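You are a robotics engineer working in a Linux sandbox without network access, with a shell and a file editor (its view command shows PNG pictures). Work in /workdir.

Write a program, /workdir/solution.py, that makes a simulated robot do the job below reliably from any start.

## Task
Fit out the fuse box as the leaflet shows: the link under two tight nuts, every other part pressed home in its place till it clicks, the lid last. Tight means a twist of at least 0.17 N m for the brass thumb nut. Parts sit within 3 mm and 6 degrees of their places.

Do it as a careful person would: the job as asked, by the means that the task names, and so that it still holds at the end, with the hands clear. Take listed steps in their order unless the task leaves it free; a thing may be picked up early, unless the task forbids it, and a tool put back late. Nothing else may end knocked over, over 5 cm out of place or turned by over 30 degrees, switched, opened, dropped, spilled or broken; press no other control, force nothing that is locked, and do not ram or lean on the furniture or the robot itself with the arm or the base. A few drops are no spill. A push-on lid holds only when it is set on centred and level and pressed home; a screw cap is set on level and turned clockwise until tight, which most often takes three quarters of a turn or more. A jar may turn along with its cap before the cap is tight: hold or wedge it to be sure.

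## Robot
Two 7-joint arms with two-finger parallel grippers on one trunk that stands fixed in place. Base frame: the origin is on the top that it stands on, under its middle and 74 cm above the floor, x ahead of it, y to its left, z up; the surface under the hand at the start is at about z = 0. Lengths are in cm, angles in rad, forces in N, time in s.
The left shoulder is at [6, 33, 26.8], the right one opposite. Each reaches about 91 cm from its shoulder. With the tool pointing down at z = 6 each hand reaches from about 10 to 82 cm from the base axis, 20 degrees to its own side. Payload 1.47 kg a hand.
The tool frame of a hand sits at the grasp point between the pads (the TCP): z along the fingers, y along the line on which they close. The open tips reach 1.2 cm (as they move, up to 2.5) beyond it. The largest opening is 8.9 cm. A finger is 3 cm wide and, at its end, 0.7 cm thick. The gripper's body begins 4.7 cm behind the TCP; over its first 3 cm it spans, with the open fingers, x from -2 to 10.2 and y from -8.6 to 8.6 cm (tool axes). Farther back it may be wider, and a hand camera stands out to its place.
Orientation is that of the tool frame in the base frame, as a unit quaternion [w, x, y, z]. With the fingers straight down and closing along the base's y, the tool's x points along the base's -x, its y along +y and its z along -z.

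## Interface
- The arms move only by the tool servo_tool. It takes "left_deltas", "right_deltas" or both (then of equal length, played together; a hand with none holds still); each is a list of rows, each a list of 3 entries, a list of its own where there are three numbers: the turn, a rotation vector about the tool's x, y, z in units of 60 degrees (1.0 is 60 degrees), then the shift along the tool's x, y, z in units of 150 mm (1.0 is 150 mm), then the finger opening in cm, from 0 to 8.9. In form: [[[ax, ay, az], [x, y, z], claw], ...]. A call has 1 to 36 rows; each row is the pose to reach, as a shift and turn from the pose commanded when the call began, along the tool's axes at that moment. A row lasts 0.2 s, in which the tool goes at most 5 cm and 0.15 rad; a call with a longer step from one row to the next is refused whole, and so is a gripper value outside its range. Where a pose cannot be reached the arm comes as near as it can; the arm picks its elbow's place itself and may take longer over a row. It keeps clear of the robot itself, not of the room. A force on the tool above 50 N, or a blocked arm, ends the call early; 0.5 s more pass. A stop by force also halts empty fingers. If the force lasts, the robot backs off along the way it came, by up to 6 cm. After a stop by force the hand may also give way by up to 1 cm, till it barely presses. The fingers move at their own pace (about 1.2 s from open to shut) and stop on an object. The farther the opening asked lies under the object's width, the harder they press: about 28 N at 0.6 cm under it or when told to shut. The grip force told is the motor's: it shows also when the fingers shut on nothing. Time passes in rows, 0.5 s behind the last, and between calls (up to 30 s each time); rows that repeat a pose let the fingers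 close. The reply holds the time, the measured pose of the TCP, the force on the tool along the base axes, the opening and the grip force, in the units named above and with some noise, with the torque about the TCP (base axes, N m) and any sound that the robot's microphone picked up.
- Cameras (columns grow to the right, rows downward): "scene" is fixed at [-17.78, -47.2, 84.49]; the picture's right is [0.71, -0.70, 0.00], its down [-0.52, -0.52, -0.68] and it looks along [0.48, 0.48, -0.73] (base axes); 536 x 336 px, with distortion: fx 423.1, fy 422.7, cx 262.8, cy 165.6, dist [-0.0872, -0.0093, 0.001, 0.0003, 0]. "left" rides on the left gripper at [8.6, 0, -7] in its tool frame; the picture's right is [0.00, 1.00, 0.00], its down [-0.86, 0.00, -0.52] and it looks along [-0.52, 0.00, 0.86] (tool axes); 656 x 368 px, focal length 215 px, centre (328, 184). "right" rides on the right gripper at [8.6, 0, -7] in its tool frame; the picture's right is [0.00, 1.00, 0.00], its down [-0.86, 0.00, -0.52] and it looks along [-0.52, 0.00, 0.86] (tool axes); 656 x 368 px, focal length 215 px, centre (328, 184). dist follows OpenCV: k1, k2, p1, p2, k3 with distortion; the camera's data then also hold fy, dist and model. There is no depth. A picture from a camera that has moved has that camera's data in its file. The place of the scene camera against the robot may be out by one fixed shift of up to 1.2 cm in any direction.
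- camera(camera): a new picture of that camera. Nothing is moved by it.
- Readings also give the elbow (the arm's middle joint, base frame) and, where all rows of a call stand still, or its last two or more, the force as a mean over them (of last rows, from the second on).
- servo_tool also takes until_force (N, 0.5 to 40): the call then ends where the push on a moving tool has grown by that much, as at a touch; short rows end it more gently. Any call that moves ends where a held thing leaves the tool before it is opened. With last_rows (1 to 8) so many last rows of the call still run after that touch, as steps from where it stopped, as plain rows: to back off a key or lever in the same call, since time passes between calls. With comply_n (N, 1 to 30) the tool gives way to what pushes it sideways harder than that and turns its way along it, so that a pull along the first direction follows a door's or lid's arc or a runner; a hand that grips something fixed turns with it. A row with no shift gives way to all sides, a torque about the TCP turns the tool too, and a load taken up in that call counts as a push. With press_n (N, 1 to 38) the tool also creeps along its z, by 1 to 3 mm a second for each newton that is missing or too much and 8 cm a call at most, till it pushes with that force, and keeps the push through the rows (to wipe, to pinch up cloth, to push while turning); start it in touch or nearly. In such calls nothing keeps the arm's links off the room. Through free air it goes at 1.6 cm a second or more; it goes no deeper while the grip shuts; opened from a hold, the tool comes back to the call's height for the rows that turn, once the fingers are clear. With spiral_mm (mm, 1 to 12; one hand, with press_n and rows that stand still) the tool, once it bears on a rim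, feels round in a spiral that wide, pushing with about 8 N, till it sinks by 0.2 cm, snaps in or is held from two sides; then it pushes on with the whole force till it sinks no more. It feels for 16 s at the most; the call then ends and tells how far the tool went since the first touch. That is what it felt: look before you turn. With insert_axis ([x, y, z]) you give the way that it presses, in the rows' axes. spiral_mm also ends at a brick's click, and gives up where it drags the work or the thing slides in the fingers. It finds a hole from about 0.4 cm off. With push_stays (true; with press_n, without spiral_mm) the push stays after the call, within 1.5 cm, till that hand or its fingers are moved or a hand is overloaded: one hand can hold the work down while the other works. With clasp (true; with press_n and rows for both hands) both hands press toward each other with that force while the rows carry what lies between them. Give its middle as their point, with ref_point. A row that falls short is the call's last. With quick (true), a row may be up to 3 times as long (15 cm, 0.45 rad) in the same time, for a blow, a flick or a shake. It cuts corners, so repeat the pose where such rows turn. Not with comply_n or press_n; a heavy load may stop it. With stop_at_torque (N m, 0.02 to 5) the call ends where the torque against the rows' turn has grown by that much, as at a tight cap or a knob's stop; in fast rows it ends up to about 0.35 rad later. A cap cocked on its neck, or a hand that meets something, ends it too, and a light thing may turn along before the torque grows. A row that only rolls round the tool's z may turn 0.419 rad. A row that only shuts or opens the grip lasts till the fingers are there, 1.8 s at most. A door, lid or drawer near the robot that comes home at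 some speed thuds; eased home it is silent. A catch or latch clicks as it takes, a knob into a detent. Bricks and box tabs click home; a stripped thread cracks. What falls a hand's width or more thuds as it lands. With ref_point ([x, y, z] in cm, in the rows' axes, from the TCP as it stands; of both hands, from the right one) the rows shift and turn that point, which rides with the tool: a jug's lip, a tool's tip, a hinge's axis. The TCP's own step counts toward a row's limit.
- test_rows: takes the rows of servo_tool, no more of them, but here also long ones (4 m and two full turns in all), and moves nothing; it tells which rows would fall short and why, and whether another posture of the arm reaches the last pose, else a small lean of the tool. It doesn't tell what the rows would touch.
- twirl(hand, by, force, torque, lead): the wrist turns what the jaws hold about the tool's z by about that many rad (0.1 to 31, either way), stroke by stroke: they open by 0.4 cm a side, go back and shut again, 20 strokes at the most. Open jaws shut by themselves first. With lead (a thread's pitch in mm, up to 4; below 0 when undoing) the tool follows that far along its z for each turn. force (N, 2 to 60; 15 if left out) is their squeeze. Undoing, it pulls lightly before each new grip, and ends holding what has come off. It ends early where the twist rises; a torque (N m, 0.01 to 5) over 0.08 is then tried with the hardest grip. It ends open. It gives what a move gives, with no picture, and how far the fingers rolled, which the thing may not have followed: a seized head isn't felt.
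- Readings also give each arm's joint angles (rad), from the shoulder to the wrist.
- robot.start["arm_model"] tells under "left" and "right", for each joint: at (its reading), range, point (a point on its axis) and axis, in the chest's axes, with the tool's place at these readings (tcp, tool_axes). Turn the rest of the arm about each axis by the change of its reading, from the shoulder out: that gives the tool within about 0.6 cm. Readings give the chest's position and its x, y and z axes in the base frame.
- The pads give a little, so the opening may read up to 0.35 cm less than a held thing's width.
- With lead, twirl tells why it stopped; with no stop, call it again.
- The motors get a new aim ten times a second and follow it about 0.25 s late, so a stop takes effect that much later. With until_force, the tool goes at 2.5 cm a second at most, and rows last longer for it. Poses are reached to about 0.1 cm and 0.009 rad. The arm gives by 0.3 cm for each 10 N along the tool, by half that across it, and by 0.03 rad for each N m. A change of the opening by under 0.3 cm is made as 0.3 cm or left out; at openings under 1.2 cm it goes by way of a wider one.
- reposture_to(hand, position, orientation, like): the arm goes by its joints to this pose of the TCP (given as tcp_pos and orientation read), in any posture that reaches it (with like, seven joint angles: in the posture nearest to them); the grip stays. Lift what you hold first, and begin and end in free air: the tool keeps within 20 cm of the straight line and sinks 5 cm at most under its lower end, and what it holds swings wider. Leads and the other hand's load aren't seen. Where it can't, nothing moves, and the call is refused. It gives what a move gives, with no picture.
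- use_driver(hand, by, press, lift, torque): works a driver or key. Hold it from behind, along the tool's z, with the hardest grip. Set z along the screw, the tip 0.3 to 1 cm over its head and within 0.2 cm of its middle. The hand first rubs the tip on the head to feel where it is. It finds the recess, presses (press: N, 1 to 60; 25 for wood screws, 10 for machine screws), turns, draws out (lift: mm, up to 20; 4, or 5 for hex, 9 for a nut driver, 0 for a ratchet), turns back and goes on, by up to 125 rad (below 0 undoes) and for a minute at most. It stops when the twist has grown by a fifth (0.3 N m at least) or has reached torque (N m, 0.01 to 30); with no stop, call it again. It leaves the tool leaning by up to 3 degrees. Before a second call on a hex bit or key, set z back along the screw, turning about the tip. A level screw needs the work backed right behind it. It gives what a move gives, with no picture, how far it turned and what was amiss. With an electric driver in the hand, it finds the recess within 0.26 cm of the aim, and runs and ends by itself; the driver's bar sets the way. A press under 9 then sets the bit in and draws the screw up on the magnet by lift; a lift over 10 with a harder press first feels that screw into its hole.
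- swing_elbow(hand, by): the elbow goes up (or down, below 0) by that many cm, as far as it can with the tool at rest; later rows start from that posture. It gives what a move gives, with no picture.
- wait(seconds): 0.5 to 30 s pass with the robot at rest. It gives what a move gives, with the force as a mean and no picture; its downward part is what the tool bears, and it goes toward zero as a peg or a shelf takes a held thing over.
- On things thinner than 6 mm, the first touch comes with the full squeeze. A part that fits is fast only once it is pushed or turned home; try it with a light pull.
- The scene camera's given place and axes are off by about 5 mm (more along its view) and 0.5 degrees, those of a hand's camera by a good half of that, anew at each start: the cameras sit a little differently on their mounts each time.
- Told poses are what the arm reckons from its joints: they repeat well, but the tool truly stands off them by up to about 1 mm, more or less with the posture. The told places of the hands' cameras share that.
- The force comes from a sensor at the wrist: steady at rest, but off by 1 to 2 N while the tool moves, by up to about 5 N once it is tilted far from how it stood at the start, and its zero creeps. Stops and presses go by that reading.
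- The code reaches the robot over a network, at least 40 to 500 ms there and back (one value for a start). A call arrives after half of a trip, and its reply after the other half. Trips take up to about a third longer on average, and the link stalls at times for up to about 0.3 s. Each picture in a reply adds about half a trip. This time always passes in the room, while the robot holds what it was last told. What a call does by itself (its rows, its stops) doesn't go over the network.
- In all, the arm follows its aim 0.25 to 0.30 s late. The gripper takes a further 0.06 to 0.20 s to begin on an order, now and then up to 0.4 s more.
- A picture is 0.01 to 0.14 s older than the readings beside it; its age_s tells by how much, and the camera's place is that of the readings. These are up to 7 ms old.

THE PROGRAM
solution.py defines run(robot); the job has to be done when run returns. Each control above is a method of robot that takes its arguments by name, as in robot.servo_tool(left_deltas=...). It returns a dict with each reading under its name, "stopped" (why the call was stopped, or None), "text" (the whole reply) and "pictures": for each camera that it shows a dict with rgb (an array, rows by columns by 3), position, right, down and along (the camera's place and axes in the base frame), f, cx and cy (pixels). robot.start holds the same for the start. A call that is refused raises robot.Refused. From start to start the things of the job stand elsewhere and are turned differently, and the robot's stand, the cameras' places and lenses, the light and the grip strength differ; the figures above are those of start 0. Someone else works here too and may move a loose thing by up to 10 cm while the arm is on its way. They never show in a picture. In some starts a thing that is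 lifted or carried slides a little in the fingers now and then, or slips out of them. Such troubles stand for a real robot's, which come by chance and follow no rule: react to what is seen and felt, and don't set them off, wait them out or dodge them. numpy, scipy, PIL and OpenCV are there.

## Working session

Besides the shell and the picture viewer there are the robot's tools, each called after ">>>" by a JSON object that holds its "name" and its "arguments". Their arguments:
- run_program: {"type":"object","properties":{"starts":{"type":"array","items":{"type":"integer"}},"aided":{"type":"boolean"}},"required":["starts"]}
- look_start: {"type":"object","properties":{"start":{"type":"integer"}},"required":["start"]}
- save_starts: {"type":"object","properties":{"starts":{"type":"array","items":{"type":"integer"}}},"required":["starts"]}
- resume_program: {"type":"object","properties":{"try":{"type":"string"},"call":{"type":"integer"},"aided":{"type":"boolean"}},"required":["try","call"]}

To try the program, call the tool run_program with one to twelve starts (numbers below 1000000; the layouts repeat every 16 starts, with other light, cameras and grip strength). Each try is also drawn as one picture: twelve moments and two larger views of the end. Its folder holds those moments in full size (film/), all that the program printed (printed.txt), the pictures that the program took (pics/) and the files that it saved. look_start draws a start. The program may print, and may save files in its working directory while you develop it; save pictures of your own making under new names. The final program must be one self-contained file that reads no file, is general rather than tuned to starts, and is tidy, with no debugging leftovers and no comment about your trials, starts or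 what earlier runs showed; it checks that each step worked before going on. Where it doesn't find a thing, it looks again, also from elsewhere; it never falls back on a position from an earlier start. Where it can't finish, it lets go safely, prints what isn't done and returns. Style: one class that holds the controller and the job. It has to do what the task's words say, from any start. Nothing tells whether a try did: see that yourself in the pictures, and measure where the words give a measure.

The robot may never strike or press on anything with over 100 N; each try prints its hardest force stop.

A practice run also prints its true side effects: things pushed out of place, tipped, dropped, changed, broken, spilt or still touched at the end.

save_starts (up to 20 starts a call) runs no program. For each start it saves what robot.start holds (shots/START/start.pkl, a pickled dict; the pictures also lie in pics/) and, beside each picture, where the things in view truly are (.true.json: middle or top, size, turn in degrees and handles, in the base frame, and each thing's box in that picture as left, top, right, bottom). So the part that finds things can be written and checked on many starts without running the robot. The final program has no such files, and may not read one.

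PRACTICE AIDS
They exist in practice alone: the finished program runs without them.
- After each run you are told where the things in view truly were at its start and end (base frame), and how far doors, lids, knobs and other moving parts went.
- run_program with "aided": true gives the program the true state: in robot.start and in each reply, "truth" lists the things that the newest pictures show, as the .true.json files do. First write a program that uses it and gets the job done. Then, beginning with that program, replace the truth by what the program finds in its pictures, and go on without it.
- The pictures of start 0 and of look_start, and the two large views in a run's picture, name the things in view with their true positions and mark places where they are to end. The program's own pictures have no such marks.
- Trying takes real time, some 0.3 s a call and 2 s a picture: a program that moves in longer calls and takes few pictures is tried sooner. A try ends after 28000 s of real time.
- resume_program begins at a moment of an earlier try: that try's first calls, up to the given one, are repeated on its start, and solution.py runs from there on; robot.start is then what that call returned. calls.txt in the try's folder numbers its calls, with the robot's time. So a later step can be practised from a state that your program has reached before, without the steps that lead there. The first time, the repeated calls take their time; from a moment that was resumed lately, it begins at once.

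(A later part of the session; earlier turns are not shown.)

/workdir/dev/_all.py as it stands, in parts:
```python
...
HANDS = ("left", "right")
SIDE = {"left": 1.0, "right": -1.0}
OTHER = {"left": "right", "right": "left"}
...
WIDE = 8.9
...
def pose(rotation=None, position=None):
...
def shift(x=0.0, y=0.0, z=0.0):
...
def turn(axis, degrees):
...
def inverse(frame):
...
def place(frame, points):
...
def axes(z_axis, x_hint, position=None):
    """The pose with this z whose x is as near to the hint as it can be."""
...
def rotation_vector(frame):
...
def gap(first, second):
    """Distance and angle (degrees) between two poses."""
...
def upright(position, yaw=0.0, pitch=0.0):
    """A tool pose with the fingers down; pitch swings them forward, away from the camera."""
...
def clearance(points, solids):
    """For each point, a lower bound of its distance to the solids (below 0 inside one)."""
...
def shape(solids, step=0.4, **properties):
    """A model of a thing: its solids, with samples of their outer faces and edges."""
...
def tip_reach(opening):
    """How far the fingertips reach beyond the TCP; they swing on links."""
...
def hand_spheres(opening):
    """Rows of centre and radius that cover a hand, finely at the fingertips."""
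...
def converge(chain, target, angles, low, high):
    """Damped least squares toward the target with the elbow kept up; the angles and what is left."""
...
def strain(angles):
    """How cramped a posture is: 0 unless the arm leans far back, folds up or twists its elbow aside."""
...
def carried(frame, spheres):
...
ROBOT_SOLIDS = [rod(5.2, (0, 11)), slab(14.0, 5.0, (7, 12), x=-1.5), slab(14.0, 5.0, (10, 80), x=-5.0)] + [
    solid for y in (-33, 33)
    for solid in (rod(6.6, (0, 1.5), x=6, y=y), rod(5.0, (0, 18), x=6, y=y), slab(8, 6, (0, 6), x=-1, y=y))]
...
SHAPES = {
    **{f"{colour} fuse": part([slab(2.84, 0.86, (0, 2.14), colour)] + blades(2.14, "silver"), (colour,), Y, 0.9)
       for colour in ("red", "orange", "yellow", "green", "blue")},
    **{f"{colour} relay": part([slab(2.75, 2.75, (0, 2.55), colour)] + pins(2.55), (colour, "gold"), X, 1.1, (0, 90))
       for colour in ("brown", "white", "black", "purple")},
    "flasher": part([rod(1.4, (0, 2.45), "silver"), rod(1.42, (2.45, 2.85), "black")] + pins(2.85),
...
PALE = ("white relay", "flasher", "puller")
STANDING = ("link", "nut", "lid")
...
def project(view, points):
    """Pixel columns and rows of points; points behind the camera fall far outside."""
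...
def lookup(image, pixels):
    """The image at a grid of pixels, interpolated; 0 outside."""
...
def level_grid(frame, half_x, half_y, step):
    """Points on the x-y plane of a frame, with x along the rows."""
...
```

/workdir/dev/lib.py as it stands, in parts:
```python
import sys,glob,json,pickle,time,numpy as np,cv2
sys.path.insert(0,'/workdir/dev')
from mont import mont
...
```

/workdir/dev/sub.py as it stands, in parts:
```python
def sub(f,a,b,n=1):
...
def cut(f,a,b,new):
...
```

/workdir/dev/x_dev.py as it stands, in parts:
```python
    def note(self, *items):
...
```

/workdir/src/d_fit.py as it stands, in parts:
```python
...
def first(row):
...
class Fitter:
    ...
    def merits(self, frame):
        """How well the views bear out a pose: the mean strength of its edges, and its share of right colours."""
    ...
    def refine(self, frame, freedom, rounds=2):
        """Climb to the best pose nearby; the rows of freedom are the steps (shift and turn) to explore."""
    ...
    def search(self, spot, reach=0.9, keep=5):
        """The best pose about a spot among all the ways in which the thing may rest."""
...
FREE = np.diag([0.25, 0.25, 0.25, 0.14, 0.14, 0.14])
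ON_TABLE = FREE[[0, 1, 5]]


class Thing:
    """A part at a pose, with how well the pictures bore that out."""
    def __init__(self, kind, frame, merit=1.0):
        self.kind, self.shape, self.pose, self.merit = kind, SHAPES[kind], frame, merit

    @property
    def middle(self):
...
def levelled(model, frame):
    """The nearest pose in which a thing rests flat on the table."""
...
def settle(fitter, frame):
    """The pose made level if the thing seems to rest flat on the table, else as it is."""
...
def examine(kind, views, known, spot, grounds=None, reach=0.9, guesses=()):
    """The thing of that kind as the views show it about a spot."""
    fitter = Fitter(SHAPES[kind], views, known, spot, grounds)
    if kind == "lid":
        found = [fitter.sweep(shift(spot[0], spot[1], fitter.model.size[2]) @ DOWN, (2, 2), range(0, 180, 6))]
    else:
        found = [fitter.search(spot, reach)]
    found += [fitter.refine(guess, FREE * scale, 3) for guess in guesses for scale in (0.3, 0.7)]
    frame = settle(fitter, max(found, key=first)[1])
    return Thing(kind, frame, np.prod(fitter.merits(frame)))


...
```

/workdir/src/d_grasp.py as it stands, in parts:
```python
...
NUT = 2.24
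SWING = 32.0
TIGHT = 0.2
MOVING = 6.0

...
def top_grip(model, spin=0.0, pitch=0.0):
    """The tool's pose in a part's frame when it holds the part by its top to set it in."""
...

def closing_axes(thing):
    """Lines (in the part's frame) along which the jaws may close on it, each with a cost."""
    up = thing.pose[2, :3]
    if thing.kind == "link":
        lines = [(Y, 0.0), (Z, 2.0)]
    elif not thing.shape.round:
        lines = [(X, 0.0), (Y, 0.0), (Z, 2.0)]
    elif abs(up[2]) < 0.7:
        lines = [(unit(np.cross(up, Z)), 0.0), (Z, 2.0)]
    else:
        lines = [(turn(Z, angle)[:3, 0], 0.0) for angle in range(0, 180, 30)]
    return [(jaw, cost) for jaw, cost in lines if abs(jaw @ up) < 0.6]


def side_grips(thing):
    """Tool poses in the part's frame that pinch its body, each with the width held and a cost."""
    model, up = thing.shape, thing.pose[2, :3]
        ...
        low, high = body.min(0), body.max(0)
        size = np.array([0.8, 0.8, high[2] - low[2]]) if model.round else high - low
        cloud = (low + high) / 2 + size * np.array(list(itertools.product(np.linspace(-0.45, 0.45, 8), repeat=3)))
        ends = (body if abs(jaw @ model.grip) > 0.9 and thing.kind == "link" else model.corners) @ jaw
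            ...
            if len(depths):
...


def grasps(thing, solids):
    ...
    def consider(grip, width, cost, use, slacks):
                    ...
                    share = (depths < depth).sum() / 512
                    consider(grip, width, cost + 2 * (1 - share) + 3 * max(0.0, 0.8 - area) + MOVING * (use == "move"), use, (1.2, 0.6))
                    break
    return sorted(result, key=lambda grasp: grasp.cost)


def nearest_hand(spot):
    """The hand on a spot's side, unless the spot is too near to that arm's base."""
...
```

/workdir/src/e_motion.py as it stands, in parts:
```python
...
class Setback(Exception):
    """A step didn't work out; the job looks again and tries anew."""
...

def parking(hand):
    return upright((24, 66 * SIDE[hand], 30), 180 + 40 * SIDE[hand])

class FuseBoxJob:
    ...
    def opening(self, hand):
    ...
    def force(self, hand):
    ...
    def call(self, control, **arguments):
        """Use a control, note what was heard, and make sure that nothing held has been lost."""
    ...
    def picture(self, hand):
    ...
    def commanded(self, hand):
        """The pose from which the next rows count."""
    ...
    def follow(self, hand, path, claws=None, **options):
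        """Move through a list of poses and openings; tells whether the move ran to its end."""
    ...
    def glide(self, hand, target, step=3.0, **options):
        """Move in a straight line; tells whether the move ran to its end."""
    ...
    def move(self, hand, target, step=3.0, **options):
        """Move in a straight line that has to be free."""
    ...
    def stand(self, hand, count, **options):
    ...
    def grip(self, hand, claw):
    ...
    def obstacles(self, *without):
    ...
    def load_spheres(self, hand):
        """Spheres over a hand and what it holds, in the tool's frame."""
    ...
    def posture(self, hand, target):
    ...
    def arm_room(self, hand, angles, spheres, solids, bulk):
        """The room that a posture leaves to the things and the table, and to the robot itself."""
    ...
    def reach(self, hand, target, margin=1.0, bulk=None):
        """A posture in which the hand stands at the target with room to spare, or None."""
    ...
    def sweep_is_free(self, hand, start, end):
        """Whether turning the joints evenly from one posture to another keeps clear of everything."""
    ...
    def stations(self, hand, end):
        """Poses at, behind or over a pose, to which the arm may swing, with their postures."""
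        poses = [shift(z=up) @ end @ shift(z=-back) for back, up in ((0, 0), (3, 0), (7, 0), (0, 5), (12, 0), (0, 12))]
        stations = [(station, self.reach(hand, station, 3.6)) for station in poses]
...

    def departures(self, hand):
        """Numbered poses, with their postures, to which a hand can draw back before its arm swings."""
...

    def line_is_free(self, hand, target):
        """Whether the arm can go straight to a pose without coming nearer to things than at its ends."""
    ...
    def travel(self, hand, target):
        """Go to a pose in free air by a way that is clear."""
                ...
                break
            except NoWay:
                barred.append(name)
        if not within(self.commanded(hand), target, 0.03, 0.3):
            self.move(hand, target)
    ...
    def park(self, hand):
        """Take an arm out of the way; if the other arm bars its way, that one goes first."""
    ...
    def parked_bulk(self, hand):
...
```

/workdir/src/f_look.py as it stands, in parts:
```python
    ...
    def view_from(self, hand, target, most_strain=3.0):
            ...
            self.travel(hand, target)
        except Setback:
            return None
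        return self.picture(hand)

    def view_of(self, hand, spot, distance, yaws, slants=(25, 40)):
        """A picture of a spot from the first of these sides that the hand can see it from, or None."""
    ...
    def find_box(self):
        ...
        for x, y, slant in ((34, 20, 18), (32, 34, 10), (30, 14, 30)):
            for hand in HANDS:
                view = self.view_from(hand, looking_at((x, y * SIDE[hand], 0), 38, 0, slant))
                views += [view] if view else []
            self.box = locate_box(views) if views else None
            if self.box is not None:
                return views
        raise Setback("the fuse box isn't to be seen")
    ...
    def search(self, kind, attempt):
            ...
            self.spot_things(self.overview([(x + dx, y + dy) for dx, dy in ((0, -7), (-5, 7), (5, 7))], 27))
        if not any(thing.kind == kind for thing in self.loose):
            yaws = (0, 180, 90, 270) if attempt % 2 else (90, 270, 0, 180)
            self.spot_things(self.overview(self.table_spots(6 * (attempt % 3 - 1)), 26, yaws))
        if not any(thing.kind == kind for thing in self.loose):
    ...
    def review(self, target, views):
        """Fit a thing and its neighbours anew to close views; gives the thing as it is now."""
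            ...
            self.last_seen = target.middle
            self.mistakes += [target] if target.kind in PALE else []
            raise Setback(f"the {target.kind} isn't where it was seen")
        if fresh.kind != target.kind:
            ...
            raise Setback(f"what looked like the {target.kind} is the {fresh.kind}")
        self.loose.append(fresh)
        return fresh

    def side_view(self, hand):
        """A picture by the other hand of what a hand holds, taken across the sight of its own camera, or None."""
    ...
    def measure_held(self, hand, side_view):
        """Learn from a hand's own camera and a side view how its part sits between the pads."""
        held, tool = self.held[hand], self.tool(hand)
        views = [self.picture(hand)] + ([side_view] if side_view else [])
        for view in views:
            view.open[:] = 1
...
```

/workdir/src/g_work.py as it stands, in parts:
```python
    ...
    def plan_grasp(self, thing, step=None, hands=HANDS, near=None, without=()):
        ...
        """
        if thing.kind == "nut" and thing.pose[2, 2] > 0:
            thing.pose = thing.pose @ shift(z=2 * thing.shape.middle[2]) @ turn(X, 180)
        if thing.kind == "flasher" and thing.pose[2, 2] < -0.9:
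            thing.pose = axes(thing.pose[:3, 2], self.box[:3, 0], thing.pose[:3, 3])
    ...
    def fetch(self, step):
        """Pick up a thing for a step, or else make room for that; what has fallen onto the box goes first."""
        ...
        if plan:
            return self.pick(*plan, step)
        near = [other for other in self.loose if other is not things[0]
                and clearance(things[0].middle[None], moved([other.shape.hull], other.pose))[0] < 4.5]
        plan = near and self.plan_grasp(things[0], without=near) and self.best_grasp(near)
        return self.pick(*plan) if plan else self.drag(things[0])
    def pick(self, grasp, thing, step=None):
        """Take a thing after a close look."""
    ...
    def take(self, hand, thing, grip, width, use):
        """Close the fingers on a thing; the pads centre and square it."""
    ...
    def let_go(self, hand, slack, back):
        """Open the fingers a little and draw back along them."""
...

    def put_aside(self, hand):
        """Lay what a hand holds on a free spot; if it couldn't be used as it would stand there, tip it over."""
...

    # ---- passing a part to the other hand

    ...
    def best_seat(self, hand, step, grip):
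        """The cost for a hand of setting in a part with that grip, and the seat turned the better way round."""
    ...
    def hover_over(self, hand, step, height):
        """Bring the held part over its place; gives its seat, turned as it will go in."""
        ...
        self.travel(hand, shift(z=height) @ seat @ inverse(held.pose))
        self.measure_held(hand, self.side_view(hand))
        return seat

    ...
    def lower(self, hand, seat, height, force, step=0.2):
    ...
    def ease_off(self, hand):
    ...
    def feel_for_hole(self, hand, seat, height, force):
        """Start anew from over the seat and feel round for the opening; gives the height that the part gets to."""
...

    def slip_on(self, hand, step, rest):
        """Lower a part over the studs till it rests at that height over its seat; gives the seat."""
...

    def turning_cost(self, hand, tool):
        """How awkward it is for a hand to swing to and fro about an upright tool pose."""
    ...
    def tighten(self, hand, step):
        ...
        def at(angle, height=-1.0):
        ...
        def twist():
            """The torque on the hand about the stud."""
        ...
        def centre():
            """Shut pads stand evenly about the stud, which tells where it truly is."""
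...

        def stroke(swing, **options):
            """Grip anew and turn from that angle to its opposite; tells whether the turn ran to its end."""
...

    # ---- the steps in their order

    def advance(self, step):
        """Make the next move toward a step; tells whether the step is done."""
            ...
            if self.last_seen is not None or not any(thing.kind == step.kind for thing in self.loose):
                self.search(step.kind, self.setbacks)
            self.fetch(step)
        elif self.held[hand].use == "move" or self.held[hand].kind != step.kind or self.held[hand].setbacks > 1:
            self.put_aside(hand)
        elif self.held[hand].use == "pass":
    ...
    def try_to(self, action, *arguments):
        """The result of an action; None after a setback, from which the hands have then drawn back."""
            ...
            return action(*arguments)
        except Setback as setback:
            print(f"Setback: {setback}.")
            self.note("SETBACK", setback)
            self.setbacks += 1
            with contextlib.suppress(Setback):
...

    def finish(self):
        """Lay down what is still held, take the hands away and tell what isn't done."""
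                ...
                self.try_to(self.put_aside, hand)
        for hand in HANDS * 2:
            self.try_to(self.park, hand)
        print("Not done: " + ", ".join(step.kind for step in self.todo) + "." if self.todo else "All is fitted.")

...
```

```bash
cd /workdir && cat > /tmp/e2.py <<'E'
import sys; sys.path.insert(0,'/workdir/dev')
from sub import sub,cut
M='src/e_motion.py'
cut(M,'    def departures(self, hand):','    def line_is_free(self','''    def departures(self, hand, sideways):
        """Named poses, with their postures, to which a hand can draw back before its arm swings."""
        here, now, chain = self.tool(hand), self.angles(hand), self.chains[hand]
        if sideways:
            ways = [turn(Z, SIDE[hand] * angle)[:3, 0] for angle in (45, 0, 90, -45, 135, -90, 180)]
            poses = [self.last_station[hand]] + [shift(*9 * way + 5 * Z) @ here for way in ways]
        else:
            poses = [shift(z=up) @ here @ shift(z=-back) for back, up in RETREATS]
        spheres, solids, bulk = self.load_spheres(hand), self.obstacles(), self.bulk(OTHER[hand])
        least = min(0.3, self.arm_room(hand, now, spheres, solids, bulk)[1] - 0.3)
        for number, frame in enumerate(poses):
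            angles, error = converge(chain, frame, now, chain.low, chain.high)
            things, own = self.arm_room(hand, angles, spheres, solids, bulk)
            if error < 4e-3 and things > 3.1 and own > least and (not sideways or self.line_is_free(hand, frame)):
                yield ("start", sideways, number), frame, angles

    def route(self, hand, target, barred):
        """The legs of a clear way to a pose as (name, pose, posture), or None; barred names are left out."""
        ends, hub = self.stations(hand, target), upright((32, 24 * SIDE[hand], 28), 135 * SIDE[hand])
        for sideways, detour in itertools.product((False, True), repeat=2):
            between = [("hub", hub, self.posture(hand, hub))] if detour else []
            pairs = itertools.product(enumerate(self.departures(hand, sideways)), enumerate(ends)) if ends else ()
            for (_, start), (number, end) in sorted(pairs, key=lambda pair: pair[0][0] + pair[1][0]):
                legs = [start, *between, (("end", detour, number), *end)]
                if not any(name in barred for name, _, _ in legs) and all(
                        self.sweep_is_free(hand, one[2], two[2]) for one, two in zip(legs, legs[1:])):
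                    return legs
        return None

''')
sub(M,"for back, up in ((0, 0), (3, 0), (7, 0), (0, 5), (12, 0), (0, 12))]","for back, up in RETREATS]")
sub(M,'''def parking(hand):''','''# Steps back along the fingers and straight up that take a hand clear of things.
RETREATS = ((0, 0), (3, 0), (7, 0), (0, 5), (12, 0), (0, 12))


def parking(hand):''')
L='src/f_look.py'
sub(L,'''        except Setback:
            return None
        return self.picture(hand)''','''        except NoWay:
            return None
        return self.picture(hand)''')
sub(L,'''        if not any(thing.kind == kind for thing in self.loose):
            raise Setback(f"no {kind} is to be seen")''','''        if not any(thing.kind == kind for thing in self.loose):
            self.mistakes = []
            raise Setback(f"no {kind} is to be seen")''')
sub(L,'''            self.mistakes += [target] if target.kind in PALE else []
''','''            self.mistakes.append(target)
''')
sub(L,'''        self.loose.append(fresh)
        return fresh
''','''        if fresh.kind == "nut" and abs(fresh.pose[2, 2]) > 0.7 and shows_collar(views, fresh.pose):
            fresh.pose = fresh.pose @ NUT_OVER
        fresh.reviewed = True
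        self.loose.append(fresh)
        return fresh

    def inspect(self, thing):
        """Take a close look at a thing from two sides."""
        hand = nearest_hand(thing.middle)
        self.park(OTHER[hand])
        views = [self.view_of(hand, thing.middle, 17 + thing.shape.size.max() / 2, yaws)
                 for yaws in ((90, 45, 135, 0), (270, 225, 315, 180))]
        thing.reviewed = True
        if all(views):
            self.review(thing, views)
''')
sub(L,'''        views = [self.picture(hand)] + ([side_view] if side_view else [])
''','''        views = [self.picture(hand), side_view]
''')
F='src/d_fit.py'
sub(F,'''        self.kind, self.shape, self.pose, self.merit = kind, SHAPES[kind], frame, merit
''','''        self.kind, self.shape, self.pose, self.merit = kind, SHAPES[kind], frame, merit
        self.reviewed = False
''')
sub(F,'''    frame = settle(fitter, max(found, key=first)[1])
    return Thing(kind, frame, np.prod(fitter.merits(frame)))
''','''    frame = max(found, key=first)[1]
    if kind == "nut" and frame[2, 2] > 0.7:
        frame = fitter.refine(frame @ NUT_OVER, FREE * 0.3)[1]
    frame = settle(fitter, frame)
    return Thing(kind, frame, np.prod(fitter.merits(frame)))


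def shows_collar(views, frame):
    """Whether a standing nut is upside down: its plain top is evenly shaded, the side with the collar isn't."""
    ring = level_grid(np.eye(4), 0.95, 0.95, 0.06).reshape(-1, 3)
    ring = ring[np.abs(np.linalg.norm(ring, axis=1) - 0.725) < 0.205]
    plane, ripples = ring + Z, []
    for view in views:
        shade = np.log(cv2.GaussianBlur(view.tone.sum(2), (0, 0), 0.6) + 0.05)
        shade = lookup(shade, project(view, place(frame, ring))[None])[0]
        ripples.append(np.std(shade - plane @ np.linalg.lstsq(plane, shade, rcond=None)[0]))
    return min(ripples) > 0.034
''')
sub(F,'''ON_TABLE = FREE[[0, 1, 5]]
''','''ON_TABLE = FREE[[0, 1, 5]]
NUT_OVER = shift(z=1.12) @ turn(X, 180)
''')
G='src/d_grasp.py'
sub(G,'''        lines = [(Y, 0.0), (Z, 2.0)]
    elif not''','''        lines = [(X, 1.0), (Y, 0.0 if up[2] < -0.5 else 9.0), (Z, 9.0)]
    elif not''')
sub(G,'''        size = np.array([0.8, 0.8, high[2] - low[2]]) if model.round else high - low
''','''        size = np.array([0.8, 0.8, high[2] - low[2]]) if model.round else np.maximum(high - low, 0.7)
''')
sub(G,'''def closing_axes(thing):''','''def askew(kind, up):
    """Degrees between the way up of a part (in its own frame) and the nearest in which it's easy to take."""
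    model = SHAPES[kind]
    if kind in STANDING:
        cosine = -up[2]
    elif model.round:
        cosine = np.hypot(up[0], up[1])
    else:
        cosine = max(abs(up @ turn(Z, roll)[:3, 1]) for roll in model.rolls)
    return np.degrees(np.arccos(np.clip(cosine, -1, 1)))


def laying_pitches(kind, grip):
    """The pitches with which a hand may lay down a part that it holds so, each after a cost; the best first."""
    pitches = range(-30, 61, 6)
    ups = [(upright((0, 0, 0), 0, pitch) @ inverse(grip))[2, :3] for pitch in pitches]
    return sorted((askew(kind, up) / 10 + abs(pitch) / 100, pitch) for up, pitch in zip(ups, pitches))


def closing_axes(thing):''')
sub(G,'''                    consider(grip, width, cost + 2 * (1 - share) + 3 * max(0.0, 0.8 - area) + MOVING * (use == "move"), use, (1.2, 0.6))
''','''                    onward = MOVING + laying_pitches(thing.kind, grip)[0][0] if use == "move" else 0.0
                    consider(grip, width, cost + 2 * (1 - share) + 3 * max(0.0, 0.8 - area) + onward, use, (1.2, 0.6))
''')
W='src/g_work.py'
sub(W,'''        if thing.kind == "nut" and thing.pose[2, 2] > 0:
            thing.pose = thing.pose @ shift(z=2 * thing.shape.middle[2]) @ turn(X, 180)
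''','')
sub(W,'''            return self.pick(*plan, step)
        near =''','''            return self.pick(*plan, step)
        if not things[0].reviewed:
            return self.inspect(things[0])
        near =''')
cut(W,'    def put_aside(self, hand):','    # ---- passing a part','''    def free_spots(self, model):
        """Spots on the table for laying a part down, the best first."""
        spots = level_grid(shift(32, self.box[1, 3], 0.4), 18, 40, 2.0).reshape(-1, 3)
        room = clearance(spots, self.obstacles() + ROBOT_SOLIDS) - np.linalg.norm(model.size[:2]) / 2
        costs = (np.hypot(spots[:, 0] - 24, spots[:, 1] - np.clip(spots[:, 1], -12, 12)) + 12 * np.maximum(0, 5.5 - room)
                 + 5 * np.maximum(0, 27 - np.hypot(spots[:, 0] - 6, np.abs(spots[:, 1]) - 33)))
        return spots[np.argsort(costs)[:40]] * (1, 1, 0)

    def laying_poses(self, hand):
        """Tool poses that bring what a hand holds onto a free spot, turned so that it's easier to take."""
        held, bulk = self.held[hand], self.parked_bulk(OTHER[hand])
        fingers = hand_spheres(round(min(WIDE, held.width + 1.2), 1))
        spots = self.free_spots(held.shape)
        for _, pitch in laying_pitches(held.kind, inverse(held.pose))[:6]:
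            tool = upright((0, 0, 0), 0, pitch)
            spheres = carried(tool, fingers)
            lowest = min(place(tool @ held.pose, held.shape.faces[:, :3])[:, 2].min() + 0.15,
                         (spheres[:, 2] - spheres[:, 3]).min() - 0.08)
            tool = shift(*-place(tool, held.middle)[:2], -lowest) @ tool
            for spot, yaw in itertools.product(spots, range(0, 360, 45)):
                laid = shift(*spot) @ turn(Z, yaw) @ tool
                postures = (self.reach(hand, frame, margin, bulk) for frame, margin in (
                    (shift(z=0.6) @ laid, 0.2), (shift(z=7) @ laid, 1.0), (shift(z=2) @ laid @ shift(z=-6), 0.5)))
                if all(angles is not None and strain(angles) < 0.3 for angles in postures):
                    yield laid

    def put_aside(self, hand):
        """Lay what a hand holds on a free spot of the table."""
        held = self.held[hand]
        self.park(OTHER[hand])
        for tool in itertools.islice(self.laying_poses(hand), 0, 30, 5):
            with contextlib.suppress(NoWay):
                self.travel(hand, shift(z=7) @ tool)
                self.move(hand, shift(z=1.2) @ tool, 2.0)
                break
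        else:
            raise Setback(f"there is no free spot for the {held.kind}")
        self.glide(hand, tool, 0.25, until_force=4)
        frame = self.tool(hand) @ held.pose
        rest = levelled(held.shape, frame)
        self.note("aside", held.kind, frame[:3, 3], tool[:3, 2], gap(frame, rest))
        self.loose.append(Thing(held.kind, rest))
        self.let_go(hand, 1.2, 6)

''')
sub(W,'''        self.measure_held(hand, self.side_view(hand))
        return seat''','''        view = self.side_view(hand) if held.kind != "nut" else None
        if view:
            self.measure_held(hand, view)
        return seat''')
cut(W,'    def slip_on(self, hand, step, rest):','    def turning_cost(','''    def is_caught(self, hand):
        """Whether a stud stops the held part both ways when it's pushed gently to the sides."""
        start = self.tool(hand)
        for side in (1, -1):
            free = self.glide(hand, start @ shift(0.7 * side), 0.12, until_force=3.5)
            self.note("wiggle", free, (inverse(start) @ self.tool(hand))[:3, 3], self.force(hand))
            self.glide(hand, start, 0.3)
            if free:
                return False
        return True

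    def slip_on(self, hand, step, rest):
        """Lower a part over the studs till it rests at that height over its seat; gives the seat."""
        seat = self.hover_over(hand, step, 3.3)
        self.lower(hand, seat, 2.1, 5, 0.7)
        height = self.lower(hand, seat, rest - 0.6, 4)
        if height > rest + 0.25:
            self.feel_for_hole(hand, seat, height, 6)
            self.ease_off(hand)
        if self.height(hand, seat) > rest + 0.6 or not self.is_caught(hand):
            self.held[hand].setbacks += 1
            raise Setback(f"the {step.kind} doesn't slip onto its stud")
        return seat

    def lay_link(self, hand, step):
        self.slip_on(hand, step, 0.0)
        self.let_go(hand, 0.8, 5)

    def screw_on(self, hand, step):
        """Slip a nut onto its stud and spin it down for as long as it stands over the link's body."""
        seat = self.slip_on(hand, step, 0.55)
        self.held[hand], self.threaded[step] = None, hand
        self.grip(hand, NUT + 0.8)
        self.move(hand, shift(*seat[:2, 3], seat[2, 3] + 2.5) @ axes(-Z, self.tool(hand)[:3, 0]), 0.5)
        self.aim[hand] = None
        self.call("twirl", hand=hand, by=14.5, force=15)
        self.note("twirl", self.tool(hand)[:3, 3], self.opening(hand), self.readings["text"][-60:].replace("\\n", " "))
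        self.grip(hand, NUT + 0.9)
        self.move(hand, shift(z=2.5) @ self.tool(hand))

''')
cut(W,'        def stroke(swing, **options):','    # ---- the steps in their order','''        def lost(what):
            del self.threaded[step]
            self.last_seen = top
            return Setback(what)

        def stroke(swing, torque=None):
            """Grip anew and turn from that angle to its opposite; tells whether the twist rose to that torque."""
            now = np.degrees(rotation_vector(self.commanded(hand) @ inverse(start))[2])
            path = [self.commanded(hand)] + [at(angle) for angle in np.linspace(now, swing, 10)[1:]] + [at(swing)]
            if not self.follow(hand, path, [NUT + 0.8] * 10 + [NUT - 1.2]):
                raise Setback("the fingers have met something beside the nut")
            if abs(self.opening(hand) - NUT) > 0.4:
                raise lost("the nut isn't on its stud")
            centre()
            options = {"stop_at_torque": max(0.05, torque - (twist() - zero))} if torque else {}
            free = self.follow(hand, [at(angle) for angle in np.linspace(swing, -swing, 12)[1:]], **options)
            self.note("stroke", swing, torque, options, free, twist() - zero, self.force(hand), top - (self.box @ step.seat)[:3, 3])
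            if free:
                centre()
            return not free

        def holds():
            """Pull the nut tight as far as the pads carry; tells whether it then stands up to more than is asked."""
            stroke(SWING / 2)
            return stroke(SWING / 2, TIGHT)

        self.park(OTHER[hand])
        self.claw[hand] = NUT + 0.9
        self.travel(hand, at(0, 4.0))
        self.move(hand, at(0, 1.8))
        if not self.glide(hand, at(0), 0.4, until_force=6):
            raise lost("the fingers don't get down beside the nut")
        self.stand(hand, 4)
        zero = twist()
        if not any(stroke(SWING, 0.17) and holds() for _ in range(48)):
            raise Setback("the nut doesn't get tight")
        stroke(SWING / 2)
        self.grip(hand, NUT + 0.8)
        self.move(hand, at(0, 1.2))
        self.grip(hand, 0.0)
        self.glide(hand, at(0, -0.5), 0.15, until_force=4)
        proud = self.tool(hand)[2, 3] - tip_reach(0.0) - top[2]
        self.note("top", proud)
        self.move(hand, at(0, 5.0))
        if proud > 0.2:
            raise Setback("the nut has jammed above the link")

''')
sub(G,'TIGHT = 0.2\n','TIGHT = 0.22\n')
sub(W,'''                self.search(step.kind, self.setbacks)
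            self.fetch(step)
''','''                self.search(step.kind, self.setbacks)
            if not self.take_stock(step):
                self.fetch(step)
''')
sub(W,'''    def advance(self, step):''','''    def take_stock(self, step):
        """Tells whether a nut that was thought loose stands on its stud, so that only turning it is left."""
        seat = self.box @ step.seat
        for thing in self.loose:
            if thing.kind == step.kind == "nut" and thing.pose[2, 2] < -0.9 and np.linalg.norm(
                    (thing.pose[:3, 3] - seat[:3, 3]) / (0.35, 0.35, 0.9)) < 1:
                self.loose.remove(thing)
                self.threaded[step] = min(HANDS, key=lambda hand: self.best_seat(hand, step, top_grip(thing.shape))[0])
                return True
        return False

    def advance(self, step):''')
sub(W,'''        except Setback as setback:
            print(f"Setback: {setback}.")
            self.note("SETBACK", setback)
''','''        except Exception as setback:
            self.note("SETBACK", setback if isinstance(setback, Setback) else __import__("traceback").format_exc())
''')
sub(W,'''        for hand in HANDS * 2:
            self.try_to(self.park, hand)
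''','''        for hand in HANDS:
            if self.held[hand]:
                self.try_to(self.set_down, hand)
        for hand in HANDS * 2:
            self.try_to(self.park, hand)
''')
sub(W,'''    def finish(self):''','''    def set_down(self, hand):
        """Lower what a hand holds till it touches something, and let go."""
        self.glide(hand, shift(z=-self.tool(hand)[2, 3]) @ self.tool(hand), 0.5, until_force=4)
        self.let_go(hand, 1.2, 6)

    def finish(self):''')
E
./py /tmp/e2.py && ./mk dev/x_dev.py dev/x_run.py && time ./py /tmp/p4.py
```

```text
2211 solution.py
25 8 l  link:0.0/0.0@-60 nut:0.0/NONE nut:0.0/NONE rela:0.0/0.0@60 rela:0.0/0.0@60 fuse:0.1/0.0@-125 pull:0.0/0.3@-90 fuse:1.1/0.0@-90 fuse:0.0/0.7@-125 lid:0.0/0.0@60
25 8 r  link:0.0/0.0@60 nut:0.0/NONE nut:0.0/NONE rela:0.0/0.0@-60 rela:0.0/0.2@60 fuse:0.0/0.0@60 pull:0.0/0.0@60 fuse:0.0/0.0@60 fuse:0.0/0.0@60 lid:0.0/0.0@-60
30 0 l  link:0.0/0.0@-60 nut:0.0/NONE nut:0.0/NONE rela:0.0/0.0@-59 rela:0.0/0.0@60 fuse:0.0/0.5@-125 pull:0.0/0.0@-90 fuse:0.0/0.5@-125 fuse:0.0/0.0@-60 lid:0.0/0.0@60
30 0 r  link:0.0/0.0@125 nut:0.0/NONE nut:0.0/NONE rela:0.0/0.0@-60 rela:0.0/0.0@60 fuse:0.0/0.1@90 pull:0.0/0.0@90 fuse:0.0/0.0@60 fuse:0.0/0.5@90 lid:0.0/0.0@60
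35 -27 l  link:FAIL(the left hand can') nut:FAIL(the left hand can') nut:0.0/NONE rela:0.0/0.0@60 rela:FAIL(the left hand can') fuse:0.0/0.0@-90 pull:0.0/0.3@-125 fuse:0.0/0.0@-90 fuse:0.0/0.0@-90 lid:0.0/0.0@-125
35 -27 r  link:0.0/0.0@90 nut:0.0/NONE nut:0.2/NONE rela:0.0/0.0@-60 rela:0.0/0.0@-160 fuse:0.0/0.0@125 pull:0.0/0.0@125 fuse:0.0/0.0@125 fuse:0.2/0.0@125 lid:0.0/NONE
35 23 l  link:0.0/0.0@-125 nut:0.0/NONE nut:0.0/NONE rela:0.0/NONE rela:0.0/0.0@60 fuse:0.0/0.0@-125 pull:0.0/0.0@-125 fuse:0.3/0.0@-90 fuse:0.0/0.0@-125 lid:0.0/0.0@60
35 23 r  link:0.0/0.0@90 nut:0.0/NONE nut:0.0/NONE rela:FAIL(the right hand can) rela:0.0/0.0@-60 fuse:0.0/0.6@125 pull:0.0/0.0@90 fuse:0.0/0.7@125 fuse:0.0/0.0@90 lid:0.0/0.0@-60
real	0m36.656s
user	0m36.201s
sys	0m0.129s
```

>>> {"name": "run_program", "arguments": {"starts": [51,53,54,55], "aided": true}}

```text
start 51: the program ran to its end; ended at 1299 s after 370 calls; force stops 0; side effects: none; picture: runs/028_start51/film.png
truly, at the start (base frame, cm): copper link middle [14.6, 21.2, 0.8], turned -102.0 degrees; brass thumb nut middle [32.6, 33.0, 0.8], turned 77.0 degrees; brass thumb nut middle [14.2, 29.7, 0.8], turned -92.0 degrees; brown relay middle [33.6, -1.7, 1.4], turned 65.0 degrees; white relay middle [48.6, 15.7, 1.4], turned -51.0 degrees; round flasher middle [53.3, -24.3, 1.4], turned -72.0 degrees; black relay middle [22.8, -13.9, 1.4], turned 65.0 degrees; purple relay middle [57.3, -14.4, 1.4], turned -102.0 degrees; red fuse middle [38.8, -17.7, 0.5], turned -20.0 degrees; yellow fuse middle [29.2, -29.5, 0.5], turned -60.0 degrees; green fuse middle [8.5, -10.8, 0.5], turned 94.0 degrees; blue fuse middle [18.6, 3.8, 0.5], turned 114.0 degrees; orange fuse middle [38.2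, -27.9, 0.5], turned -82.0 degrees; green fuse middle [25.3, 6.7, 1.0], turned 180.0 degrees; orange fuse middle [10.9, 4.8, 0.5], turned -7.0 degrees; yellow fuse middle [21.6, 25.5, 0.5], turned -76.0 degrees
truly, at the end (base frame, cm): copper link middle [32.8, 5.7, 5.4], turned -90.0 degrees; brass thumb nut middle [35.4, 5.6, 5.6], turned 64.0 degrees; brass thumb nut middle [14.2, 29.7, 0.8], turned -92.0 degrees; brown relay middle [33.6, -1.7, 1.4], turned 65.0 degrees; white relay middle [48.6, 15.7, 1.4], turned -51.0 degrees; round flasher middle [53.3, -24.3, 1.4], turned -72.0 degrees; black relay middle [22.8, -13.9, 1.4], turned 65.0 degrees; purple relay middle [57.3, -14.4, 1.4], turned -102.0 degrees; red fuse middle [38.8, -17.7, 0.5], turned -20.0 degrees; yellow fuse middle [29.2, -29.5, 0.5], turned -60.0 degrees; green fuse middle [8.5, -10.8, 0.5], turned 94.0 degrees; blue fuse middle [18.6, 3.8, 0.5], turned 114.0 degrees; orange fuse middle [38.2, -27.9, 0.5], turned -82.0 degrees; green fuse middle [25.3, 6.7, 1.0], turned 180.0 degrees; orange fuse middle [10.9, 4.8, 0.5], turned -7.0 degrees; yellow fuse middle [21.6, 25.5, 0.5], turned -76.0 degrees
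Not done: nut, brown relay, white relay, flasher, black relay, purple relay, red fuse, yellow fuse, green fuse, blue fuse, orange fuse, puller, green fuse, orange fuse, yellow fuse, red fuse, blue fuse, lid.

start 53: the program ran to its end; ended at 2288 s after 1054 calls; force stops 0; side effects: none; picture: runs/028_start53/film.png
truly, at the start (base frame, cm): copper link middle [32.6, 27.4, 0.8], turned 87.0 degrees; brass thumb nut middle [21.4, 19.0, 0.8], turned 99.0 degrees; brass thumb nut middle [39.0, 20.1, 0.8], turned -133.0 degrees; brown relay middle [19.8, -16.6, 1.4], turned 121.0 degrees; white relay middle [35.7, -39.4, 1.4], turned 94.0 degrees; round flasher middle [41.9, -42.4, 1.4], turned -19.0 degrees; black relay middle [42.5, -12.4, 1.4], turned -98.0 degrees; purple relay middle [48.2, -9.9, 1.4], turned 145.0 degrees; red fuse middle [23.2, -40.1, 0.5], turned -157.0 degrees; yellow fuse middle [34.0, 15.6, 1.2], turned 90.0 degrees; blue fuse middle [57.1, -31.7, 0.5], turned -120.0 degrees; orange fuse middle [23.3, 8.6, 0.5], turned 94.0 degrees; green fuse middle [28.8, -13.4, 0.5], turned 39.0 degrees; orange fuse middle [20.9, -33.1, 0.5], turned -57.0 degrees; yellow fuse middle [24.8, 1.3, 0.8], turned 180.0 degrees; red fuse middle [35.7, -10.1, 1.1], turned -90.0 degrees
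truly, at the end (base frame, cm): copper link middle [32.9, -4.3, 5.4], turned -90.0 degrees; brass thumb nut middle [35.4, -4.4, 5.6], turned -155.0 degrees; brass thumb nut middle [30.4, -4.4, 5.6], turned 35.0 degrees; brown relay middle [39.8, 11.0, 4.4], turned -90.0 degrees; white relay middle [39.7, 7.0, 4.4], turned 90.0 degrees; round flasher middle [39.7, 3.0, 4.5], turned 89.0 degrees; black relay middle [39.8, -1.0, 4.4], turned -90.0 degrees; purple relay middle [39.8, -5.0, 4.4], turned 90.0 degrees; red fuse middle [30.5, 2.2, 4.1], turned -90.0 degrees; yellow fuse middle [30.5, 4.6, 4.1], turned -90.0 degrees; green fuse middle [30.5, 11.8, 4.1], turned 90.0 degrees; blue fuse middle [30.5, -0.2, 4.1], turned -90.0 degrees; orange fuse middle [35.3, 2.2, 4.1], turned -90.0 degrees; green fuse middle [35.3, 7.0, 4.1], turned -90.0 degrees; orange fuse middle [30.5, 9.4, 4.1], turned -90.0 degrees; red fuse middle [35.3, 11.8, 4.1], turned -90.0 degrees
All is fitted.

start 54: the program ran to its end; ended at 2501 s after 1214 calls; force stops 0; side effects: none; picture: runs/028_start54/film.png
truly, at the start (base frame, cm): copper link middle [10.1, -3.7, 0.8], turned 25.0 degrees; brass thumb nut middle [31.6, -8.9, 0.8], turned 60.0 degrees; brass thumb nut middle [22.5, -3.8, 0.8], turned 157.0 degrees; brown relay middle [44.6, -32.9, 2.0], turned 0.0 degrees; white relay middle [20.6, -31.3, 1.4], turned 2.0 degrees; round flasher middle [16.1, -49.9, 1.4], turned -95.0 degrees; black relay middle [39.6, -50.1, 1.4], turned 77.0 degrees; purple relay middle [47.9, -23.1, 1.4], turned -180.0 degrees; red fuse middle [30.0, -40.5, 0.9], turned -90.0 degrees; yellow fuse middle [25.8, -16.4, 1.3], turned 180.0 degrees; green fuse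 middle [15.1, -43.1, 0.5], turned -80.0 degrees; blue fuse middle [20.2, -19.2, 0.5], turned 17.0 degrees; orange fuse middle [35.1, -39.4, 1.3], turned -90.0 degrees; green fuse middle [15.0, -28.2, 0.5], turned 51.0 degrees; orange fuse middle [52.0, -53.5, 0.5], turned 124.0 degrees; yellow fuse middle [40.0, -71.6, 0.5], turned -10.0 degrees
truly, at the end (base frame, cm): copper link middle [32.8, -34.4, 5.4], turned 90.0 degrees; brass thumb nut middle [35.4, -34.4, 5.6], turned 132.0 degrees; brass thumb nut middle [30.4, -34.4, 5.6], turned -82.0 degrees; brown relay middle [39.8, -19.0, 4.4], turned 90.0 degrees; white relay middle [39.8, -23.0, 4.4], turned 90.0 degrees; round flasher middle [39.7, -27.0, 4.5], turned 91.0 degrees; black relay middle [39.7, -31.0, 4.4], turned -90.0 degrees; purple relay middle [39.7, -35.0, 4.4], turned 90.0 degrees; red fuse middle [35.3, -18.2, 4.1], turned -90.0 degrees; yellow fuse middle [30.5, -25.4, 4.1], turned -90.0 degrees; green fuse middle [35.3, -23.0, 4.1], turned -90.0 degrees; blue fuse middle [30.4, -30.2, 4.1], turned -90.0 degrees; orange fuse middle [30.5, -20.6, 4.1], turned -90.0 degrees; green fuse middle [30.5, -18.2, 4.1], turned -90.0 degrees; orange fuse middle [35.3, -27.8, 4.1], turned -90.0 degrees; yellow fuse middle [35.3, -20.6, 4.1], turned -90.0 degrees
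All is fitted.

start 55: the program ran to its end; ended at 2329 s after 998 calls; force stops 0; side effects: none; picture: runs/028_start55/film.png
truly, at the start (base frame, cm): copper link middle [23.8, 11.5, 0.8], turned 169.0 degrees; brass thumb nut middle [14.1, 56.4, 0.8], turned -7.0 degrees; brass thumb nut middle [8.2, 47.3, 0.8], turned -143.0 degrees; white relay middle [48.8, 20.8, 1.4], turned 133.0 degrees; round flasher middle [54.0, -2.3, 1.4], turned 8.0 degrees; black relay middle [29.0, 9.3, 1.8], turned -92.0 degrees; purple relay middle [40.2, -12.5, 1.4], turned 93.0 degrees; red fuse middle [27.2, -17.9, 0.5], turned 169.0 degrees; green fuse middle [63.9, -11.8, 0.5], turned -52.0 degrees; blue fuse middle [35.7, 10.3, 1.3], turned -76.0 degrees; orange fuse middle [39.8, -21.3, 0.5], turned 40.0 degrees; yellow fuse middle [38.3, -2.1, 0.5], turned -23.0 degrees; red fuse middle [31.2, 6.1, 0.5], turned 179.0 degrees; blue fuse middle [31.1, -24.6, 0.5], turned -39.0 degrees; fuse puller middle [28.4, -11.0, 2.7], turned -90.0 degrees; fuse box lid middle [34.5, 50.9, 3.4], turned 180.0 degrees
truly, at the end (base frame, cm): copper link middle [32.8, 15.6, 5.4], turned -90.0 degrees; brass thumb nut middle [35.4, 15.6, 5.6], turned 167.0 degrees; brass thumb nut middle [30.4, 15.6, 5.6], turned -87.0 degrees; brown relay middle [39.7, 31.0, 4.4], turned 90.0 degrees; white relay middle [39.8, 27.0, 4.4], turned -90.0 degrees; round flasher middle [39.7, 23.0, 4.5], turned 90.0 degrees; black relay middle [39.8, 19.0, 4.4], turned -90.0 degrees; purple relay middle [39.7, 15.0, 4.4], turned 90.0 degrees; red fuse middle [35.3, 31.8, 4.1], turned -90.0 degrees; yellow fuse middle [30.5, 24.6, 4.1], turned -90.0 degrees; green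 fuse middle [30.4, 31.8, 4.1], turned -90.0 degrees; blue fuse middle [30.5, 19.8, 4.1], turned -90.0 degrees; orange fuse middle [35.3, 22.2, 4.1], turned -90.0 degrees; green fuse middle [35.3, 27.0, 4.1], turned -90.0 degrees; orange fuse middle [30.5, 29.4, 4.1], turned -90.0 degrees; yellow fuse middle [35.3, 29.4, 4.1], turned -90.0 degrees
All is fitted.
```

```bash
cd /workdir; for s in 51 53 54 55; do echo == $s; grep -c . runs/028_start$s/log.txt; grep -e SETBACK -e Error -e REFUSED runs/028_start$s/log.txt | cut -c1-140 | head -30; done; W=140 ./lg 028 51 | head -60
```

```text
== 51
116
[176 t524] SETBACK the left hand falls short of its place
[185 t552] SETBACK the left hand falls short of its place
[192 t580] SETBACK the left hand falls short of its place
[201 t612] SETBACK the left hand falls short of its place
[210 t647] SETBACK the right hand falls short of its place
[218 t676] SETBACK the right hand falls short of its place
[227 t709] SETBACK the left hand falls short of its place
[236 t741] SETBACK the left hand falls short of its place
[245 t773] SETBACK the left hand falls short of its place
[254 t810] SETBACK the left hand falls short of its place
[264 t846] SETBACK the right hand falls short of its place
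[275 t888] SETBACK the left hand falls short of its place
[285 t946] SETBACK the left hand falls short of its place
[292 t980] SETBACK the right hand falls short of its place
[308 t1046] SETBACK the left hand falls short of its place
[318 t1083] SETBACK the right hand falls short of its place
[331 t1131] SETBACK the left hand falls short of its place
[345 t1182] SETBACK the right hand falls short of its place
[355 t1231] SETBACK the left hand falls short of its place
[367 t1293] SETBACK the left hand falls short of its place
== 53
329
[85 t193] SETBACK the nut isn't where it was seen
[614 t1457] SETBACK the green fuse has left the right hand
== 54
377
[507 t1243] SETBACK the red fuse isn't between the pads of the right hand
[520 t1270] SETBACK the red fuse isn't between the pads of the right hand
[556 t1339] SETBACK the red fuse has left the left hand
[593 t1424] SETBACK the left hand has met something
[605 t1449] SETBACK the right hand has met something
[617 t1471] SETBACK the left hand has met something
[629 t1495] SETBACK the right hand has met something
[640 t1512] SETBACK the right hand has met something
[652 t1537] SETBACK the left hand has met something
[662 t1552] SETBACK the left hand has met something
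[815 t1824] SETBACK the orange fuse has left the right hand
== 55
331
[177 t531] REFUSED reposture_to it found no way there; nothing moved left [19.241203762927633, -6.915154267167042, 12.677851502738388]
[177 t531] REFUSED reposture_to it found no way there; nothing moved left [20.868150335230833, -6.915154267167042, 16.332033333308793]
[581 t1489] SETBACK there is no clear way for the right arm
[822 t1983] SETBACK the yellow fuse isn't between the pads of the left hand
[51 t100] survey [34.99 13.04 0.04] missing []
[59 t149] review link link 0.27 0.28 [14.56 21.23 0.81] [-0. 0. -1.]
[59 t149] grasp link right set 3.40 2.90 [15.24 21.08 3.3 ] [-0.4 0.09 -0.91]
[70 t167] held link 50.59 42.68 [0.23 0.79] [-0. 0.05 0.09] [-0. 1.22 -0. ] ('err', [0.06, -0.01, 0.03], 0)
[72 t171] lower 4 1.30 [-0.1 -0.1 -0.1] None stopped in row 6 
[76 t177] lower 3 0.91 [ 0.1 -0.4 0.1] None None
[77 t195] spiral -0.13 None
[79 t198] wiggle False [ 0.16 0.03 -0.06] [-0.4 -0.6 1.5]
[81 t201] wiggle False [-0.07 0.02 -0.02] [ 0.4 -0.7 0.1]
[93 t231] review nut nut 0.29 0.33 [32.62 32.99 0.76] [-0. 0. -1.]
[93 t231] grasp nut left set 0.26 3.44 [32.62 32.99 3.11] [-0. -0. -1.]
[102 t250] lower 4 0.58 [ 0.2 -0.2 0.2] None stopped in row 10
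[103 t251] wiggle False [0. 0. 0.] [ 0. -0.3 0.1]
[105 t253] wiggle False [0. 0. 0.] [ 0.1 -0.3 0.2]
[109 t308] twirl [35.44 5.6 8.72] 3.43 .0, 0.0], [0.0, 0.0, 1.0]] fingers rolled: 14.504 strokes: 6
[118 t326] stroke 32.00 0.17 {'stop_at_torque': np.float64(0.1)} True 0.02 [ 2.3 -2. -0.1] [ 0.02 -0.03 0. ]
[120 t333] stroke 32.00 0.17 {'stop_at_torque': np.float64(0.1)} True -0.01 [ 0.8 -0.5 0.4] [ 0.02 -0.05 0. ]
[122 t340] stroke 32.00 0.17 {'stop_at_torque': np.float64(0.1)} True -0.03 [-0.6 -0.1 0.2] [ 0.03 -0.05 0. ]
[124 t347] stroke 32.00 0.17 {'stop_at_torque': np.float64(0.1)} True -0.02 [-0.4 -0.1 0.2] [ 0.03 -0.06 0. ]
[126 t354] stroke 32.00 0.17 {'stop_at_torque': np.float64(0.1)} True -0.00 [ 0.5 -0.6 0.3] [ 0.04 -0.06 0. ]
[128 t361] stroke 32.00 0.17 {'stop_at_torque': np.float64(0.1)} True 0.00 [-0.9 1. 0.7] [ 0.04 -0.07 0. ]
[130 t368] stroke 32.00 0.17 {'stop_at_torque': np.float64(0.1)} True -0.00 [-1.2 0.5 -0.2] [ 0.04 -0.07 0. ]
[132 t376] stroke 32.00 0.17 {'stop_at_torque': np.float64(0.1)} True -0.01 [-1.2 0.6 0.8] [ 0.04 -0.07 0. ]
[134 t383] stroke 32.00 0.17 {'stop_at_torque': np.float64(0.1)} True -0.01 [-1.4 1. 1.2] [ 0.04 -0.07 0. ]
[136 t390] stroke 32.00 0.17 {'stop_at_torque': np.float64(0.1)} True -0.03 [ 0.9 -0.2 0.4] [ 0.04 -0.07 0. ]
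[138 t397] stroke 32.00 0.17 {'stop_at_torque': np.float64(0.1)} True 0.00 [-1.5 1.3 -0.1] [ 0.04 -0.08 0. ]
[140 t404] stroke 32.00 0.17 {'stop_at_torque': np.float64(0.1)} True -0.02 [-0.5 -0.1 0.2] [ 0.04 -0.07 0. ]
[142 t411] stroke 32.00 0.17 {'stop_at_torque': np.float64(0.1)} True -0.02 [-0.4 -1.3 0.1] [ 0.05 -0.06 0. ]
[144 t418] stroke 32.00 0.17 {'stop_at_torque': np.float64(0.1)} True -0.01 [ 0.5 -1.4 0.2] [ 0.04 -0.06 0. ]
[146 t425] stroke 32.00 0.17 {'stop_at_torque': np.float64(0.1)} True 0.00 [-2.2 0.4 0.6] [ 0.04 -0.07 0. ]
[148 t432] stroke 32.00 0.17 {'stop_at_torque': np.float64(0.1)} True -0.03 [-1. -1.6 0. ] [ 0.05 -0.06 0. ]
[150 t439] stroke 32.00 0.17 {'stop_at_torque': np.float64(0.1)} True -0.04 [-0.8 -1.3 0.3] [ 0.05 -0.06 0. ]
[152 t446] stroke 32.00 0.17 {'stop_at_torque': np.float64(0.2)} True -0.02 [-2.6 -0.7 0.6] [ 0.04 -0.07 0. ]
[154 t453] stroke 32.00 0.17 {'stop_at_torque': np.float64(0.1)} True -0.02 [-2.5 -0.3 0.7] [ 0.04 -0.07 0. ]
[156 t460] stroke 32.00 0.17 {'stop_at_torque': np.float64(0.1)} True -0.01 [ 0.1 -1.3 0.5] [ 0.05 -0.07 0. ]
[158 t468] stroke 32.00 0.17 {'stop_at_torque': np.float64(0.1)} False -0.03 [-0.6 -0.6 0.4] [ 0.06 -0.08 0. ]
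[160 t475] stroke 16.00 None {} True 0.17 [-0.5 1.1 0.6] [ 0.06 -0.08 0. ]
[162 t483] stroke 16.00 0.22 {'stop_at_torque': np.float64(0.1)} False -0.10 [0.4 0.7 0.2] [ 0.06 -0.07 0. ]
[164 t490] stroke 16.00 None {} True 0.18 [ 0.3 -0.4 0.5] [ 0.06 -0.07 0. ]
[168 t497] top -0.11
[173 t513] review nut nut 0.25 0.25 [14.21 29.75 0.76] [-0. 0. -1.]
[173 t513] grasp nut left move 9.02 3.42 [14.78 29.67 3.02] [-0.58 0.08 -0.81]
[176 t524] SETBACK the left hand falls short of its place
[182 t542] review nut nut 0.24 0.24 [14.23 29.75 0.76] [ 0. -0. -1.]
[182 t542] grasp nut left move 9.64 3.44 [14.64 29.33 3.02] [-0.41 0.42 -0.81]
[185 t552] SETBACK the left hand falls short of its place
[190 t569] review nut nut 0.26 0.26 [14.2 29.73 0.76] [-0. -0. -1.]
[190 t569] grasp nut left move 10.57 3.42 [15.05 30. 3.02] [-0.56 -0.18 -0.81]
[192 t580] SETBACK the left hand falls short of its place
[199 t601] review nut nut 0.29 0.28 [14.24 29.75 0.76] [ 0. 0. -1.]
[199 t601] grasp nut left move 11.93 3.44 [14.4 29.19 3.02] [-0.16 0.57 -0.81]
[201 t612] SETBACK the left hand falls short of its place
[207 t637] review nut nut 0.18 0.18 [14.35 29.75 0.76] [-0. 0. -1.]
[207 t637] grasp nut right move 11.68 3.42 [15.07 29.22 3.02] [-0.47 0.35 -0.81]
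[210 t647] SETBACK the right hand falls short of its place
[216 t667] review nut nut 0.17 0.17 [14.23 29.76 0.76] [ 0. 0. -1.]
[216 t667] grasp nut right move 13.03 3.42 [15.11 29.85 3.02] [-0.59 -0.06 -0.81]
[218 t676] SETBACK the right hand falls short of its place
[225 t699] review nut nut 0.24 0.24 [14.23 29.77 0.76] [ 0. -0. -1.]
[225 t699] grasp nut left move 11.12 3.42 [14.81 29.79 3.02] [-0.59 -0.02 -0.81]
```

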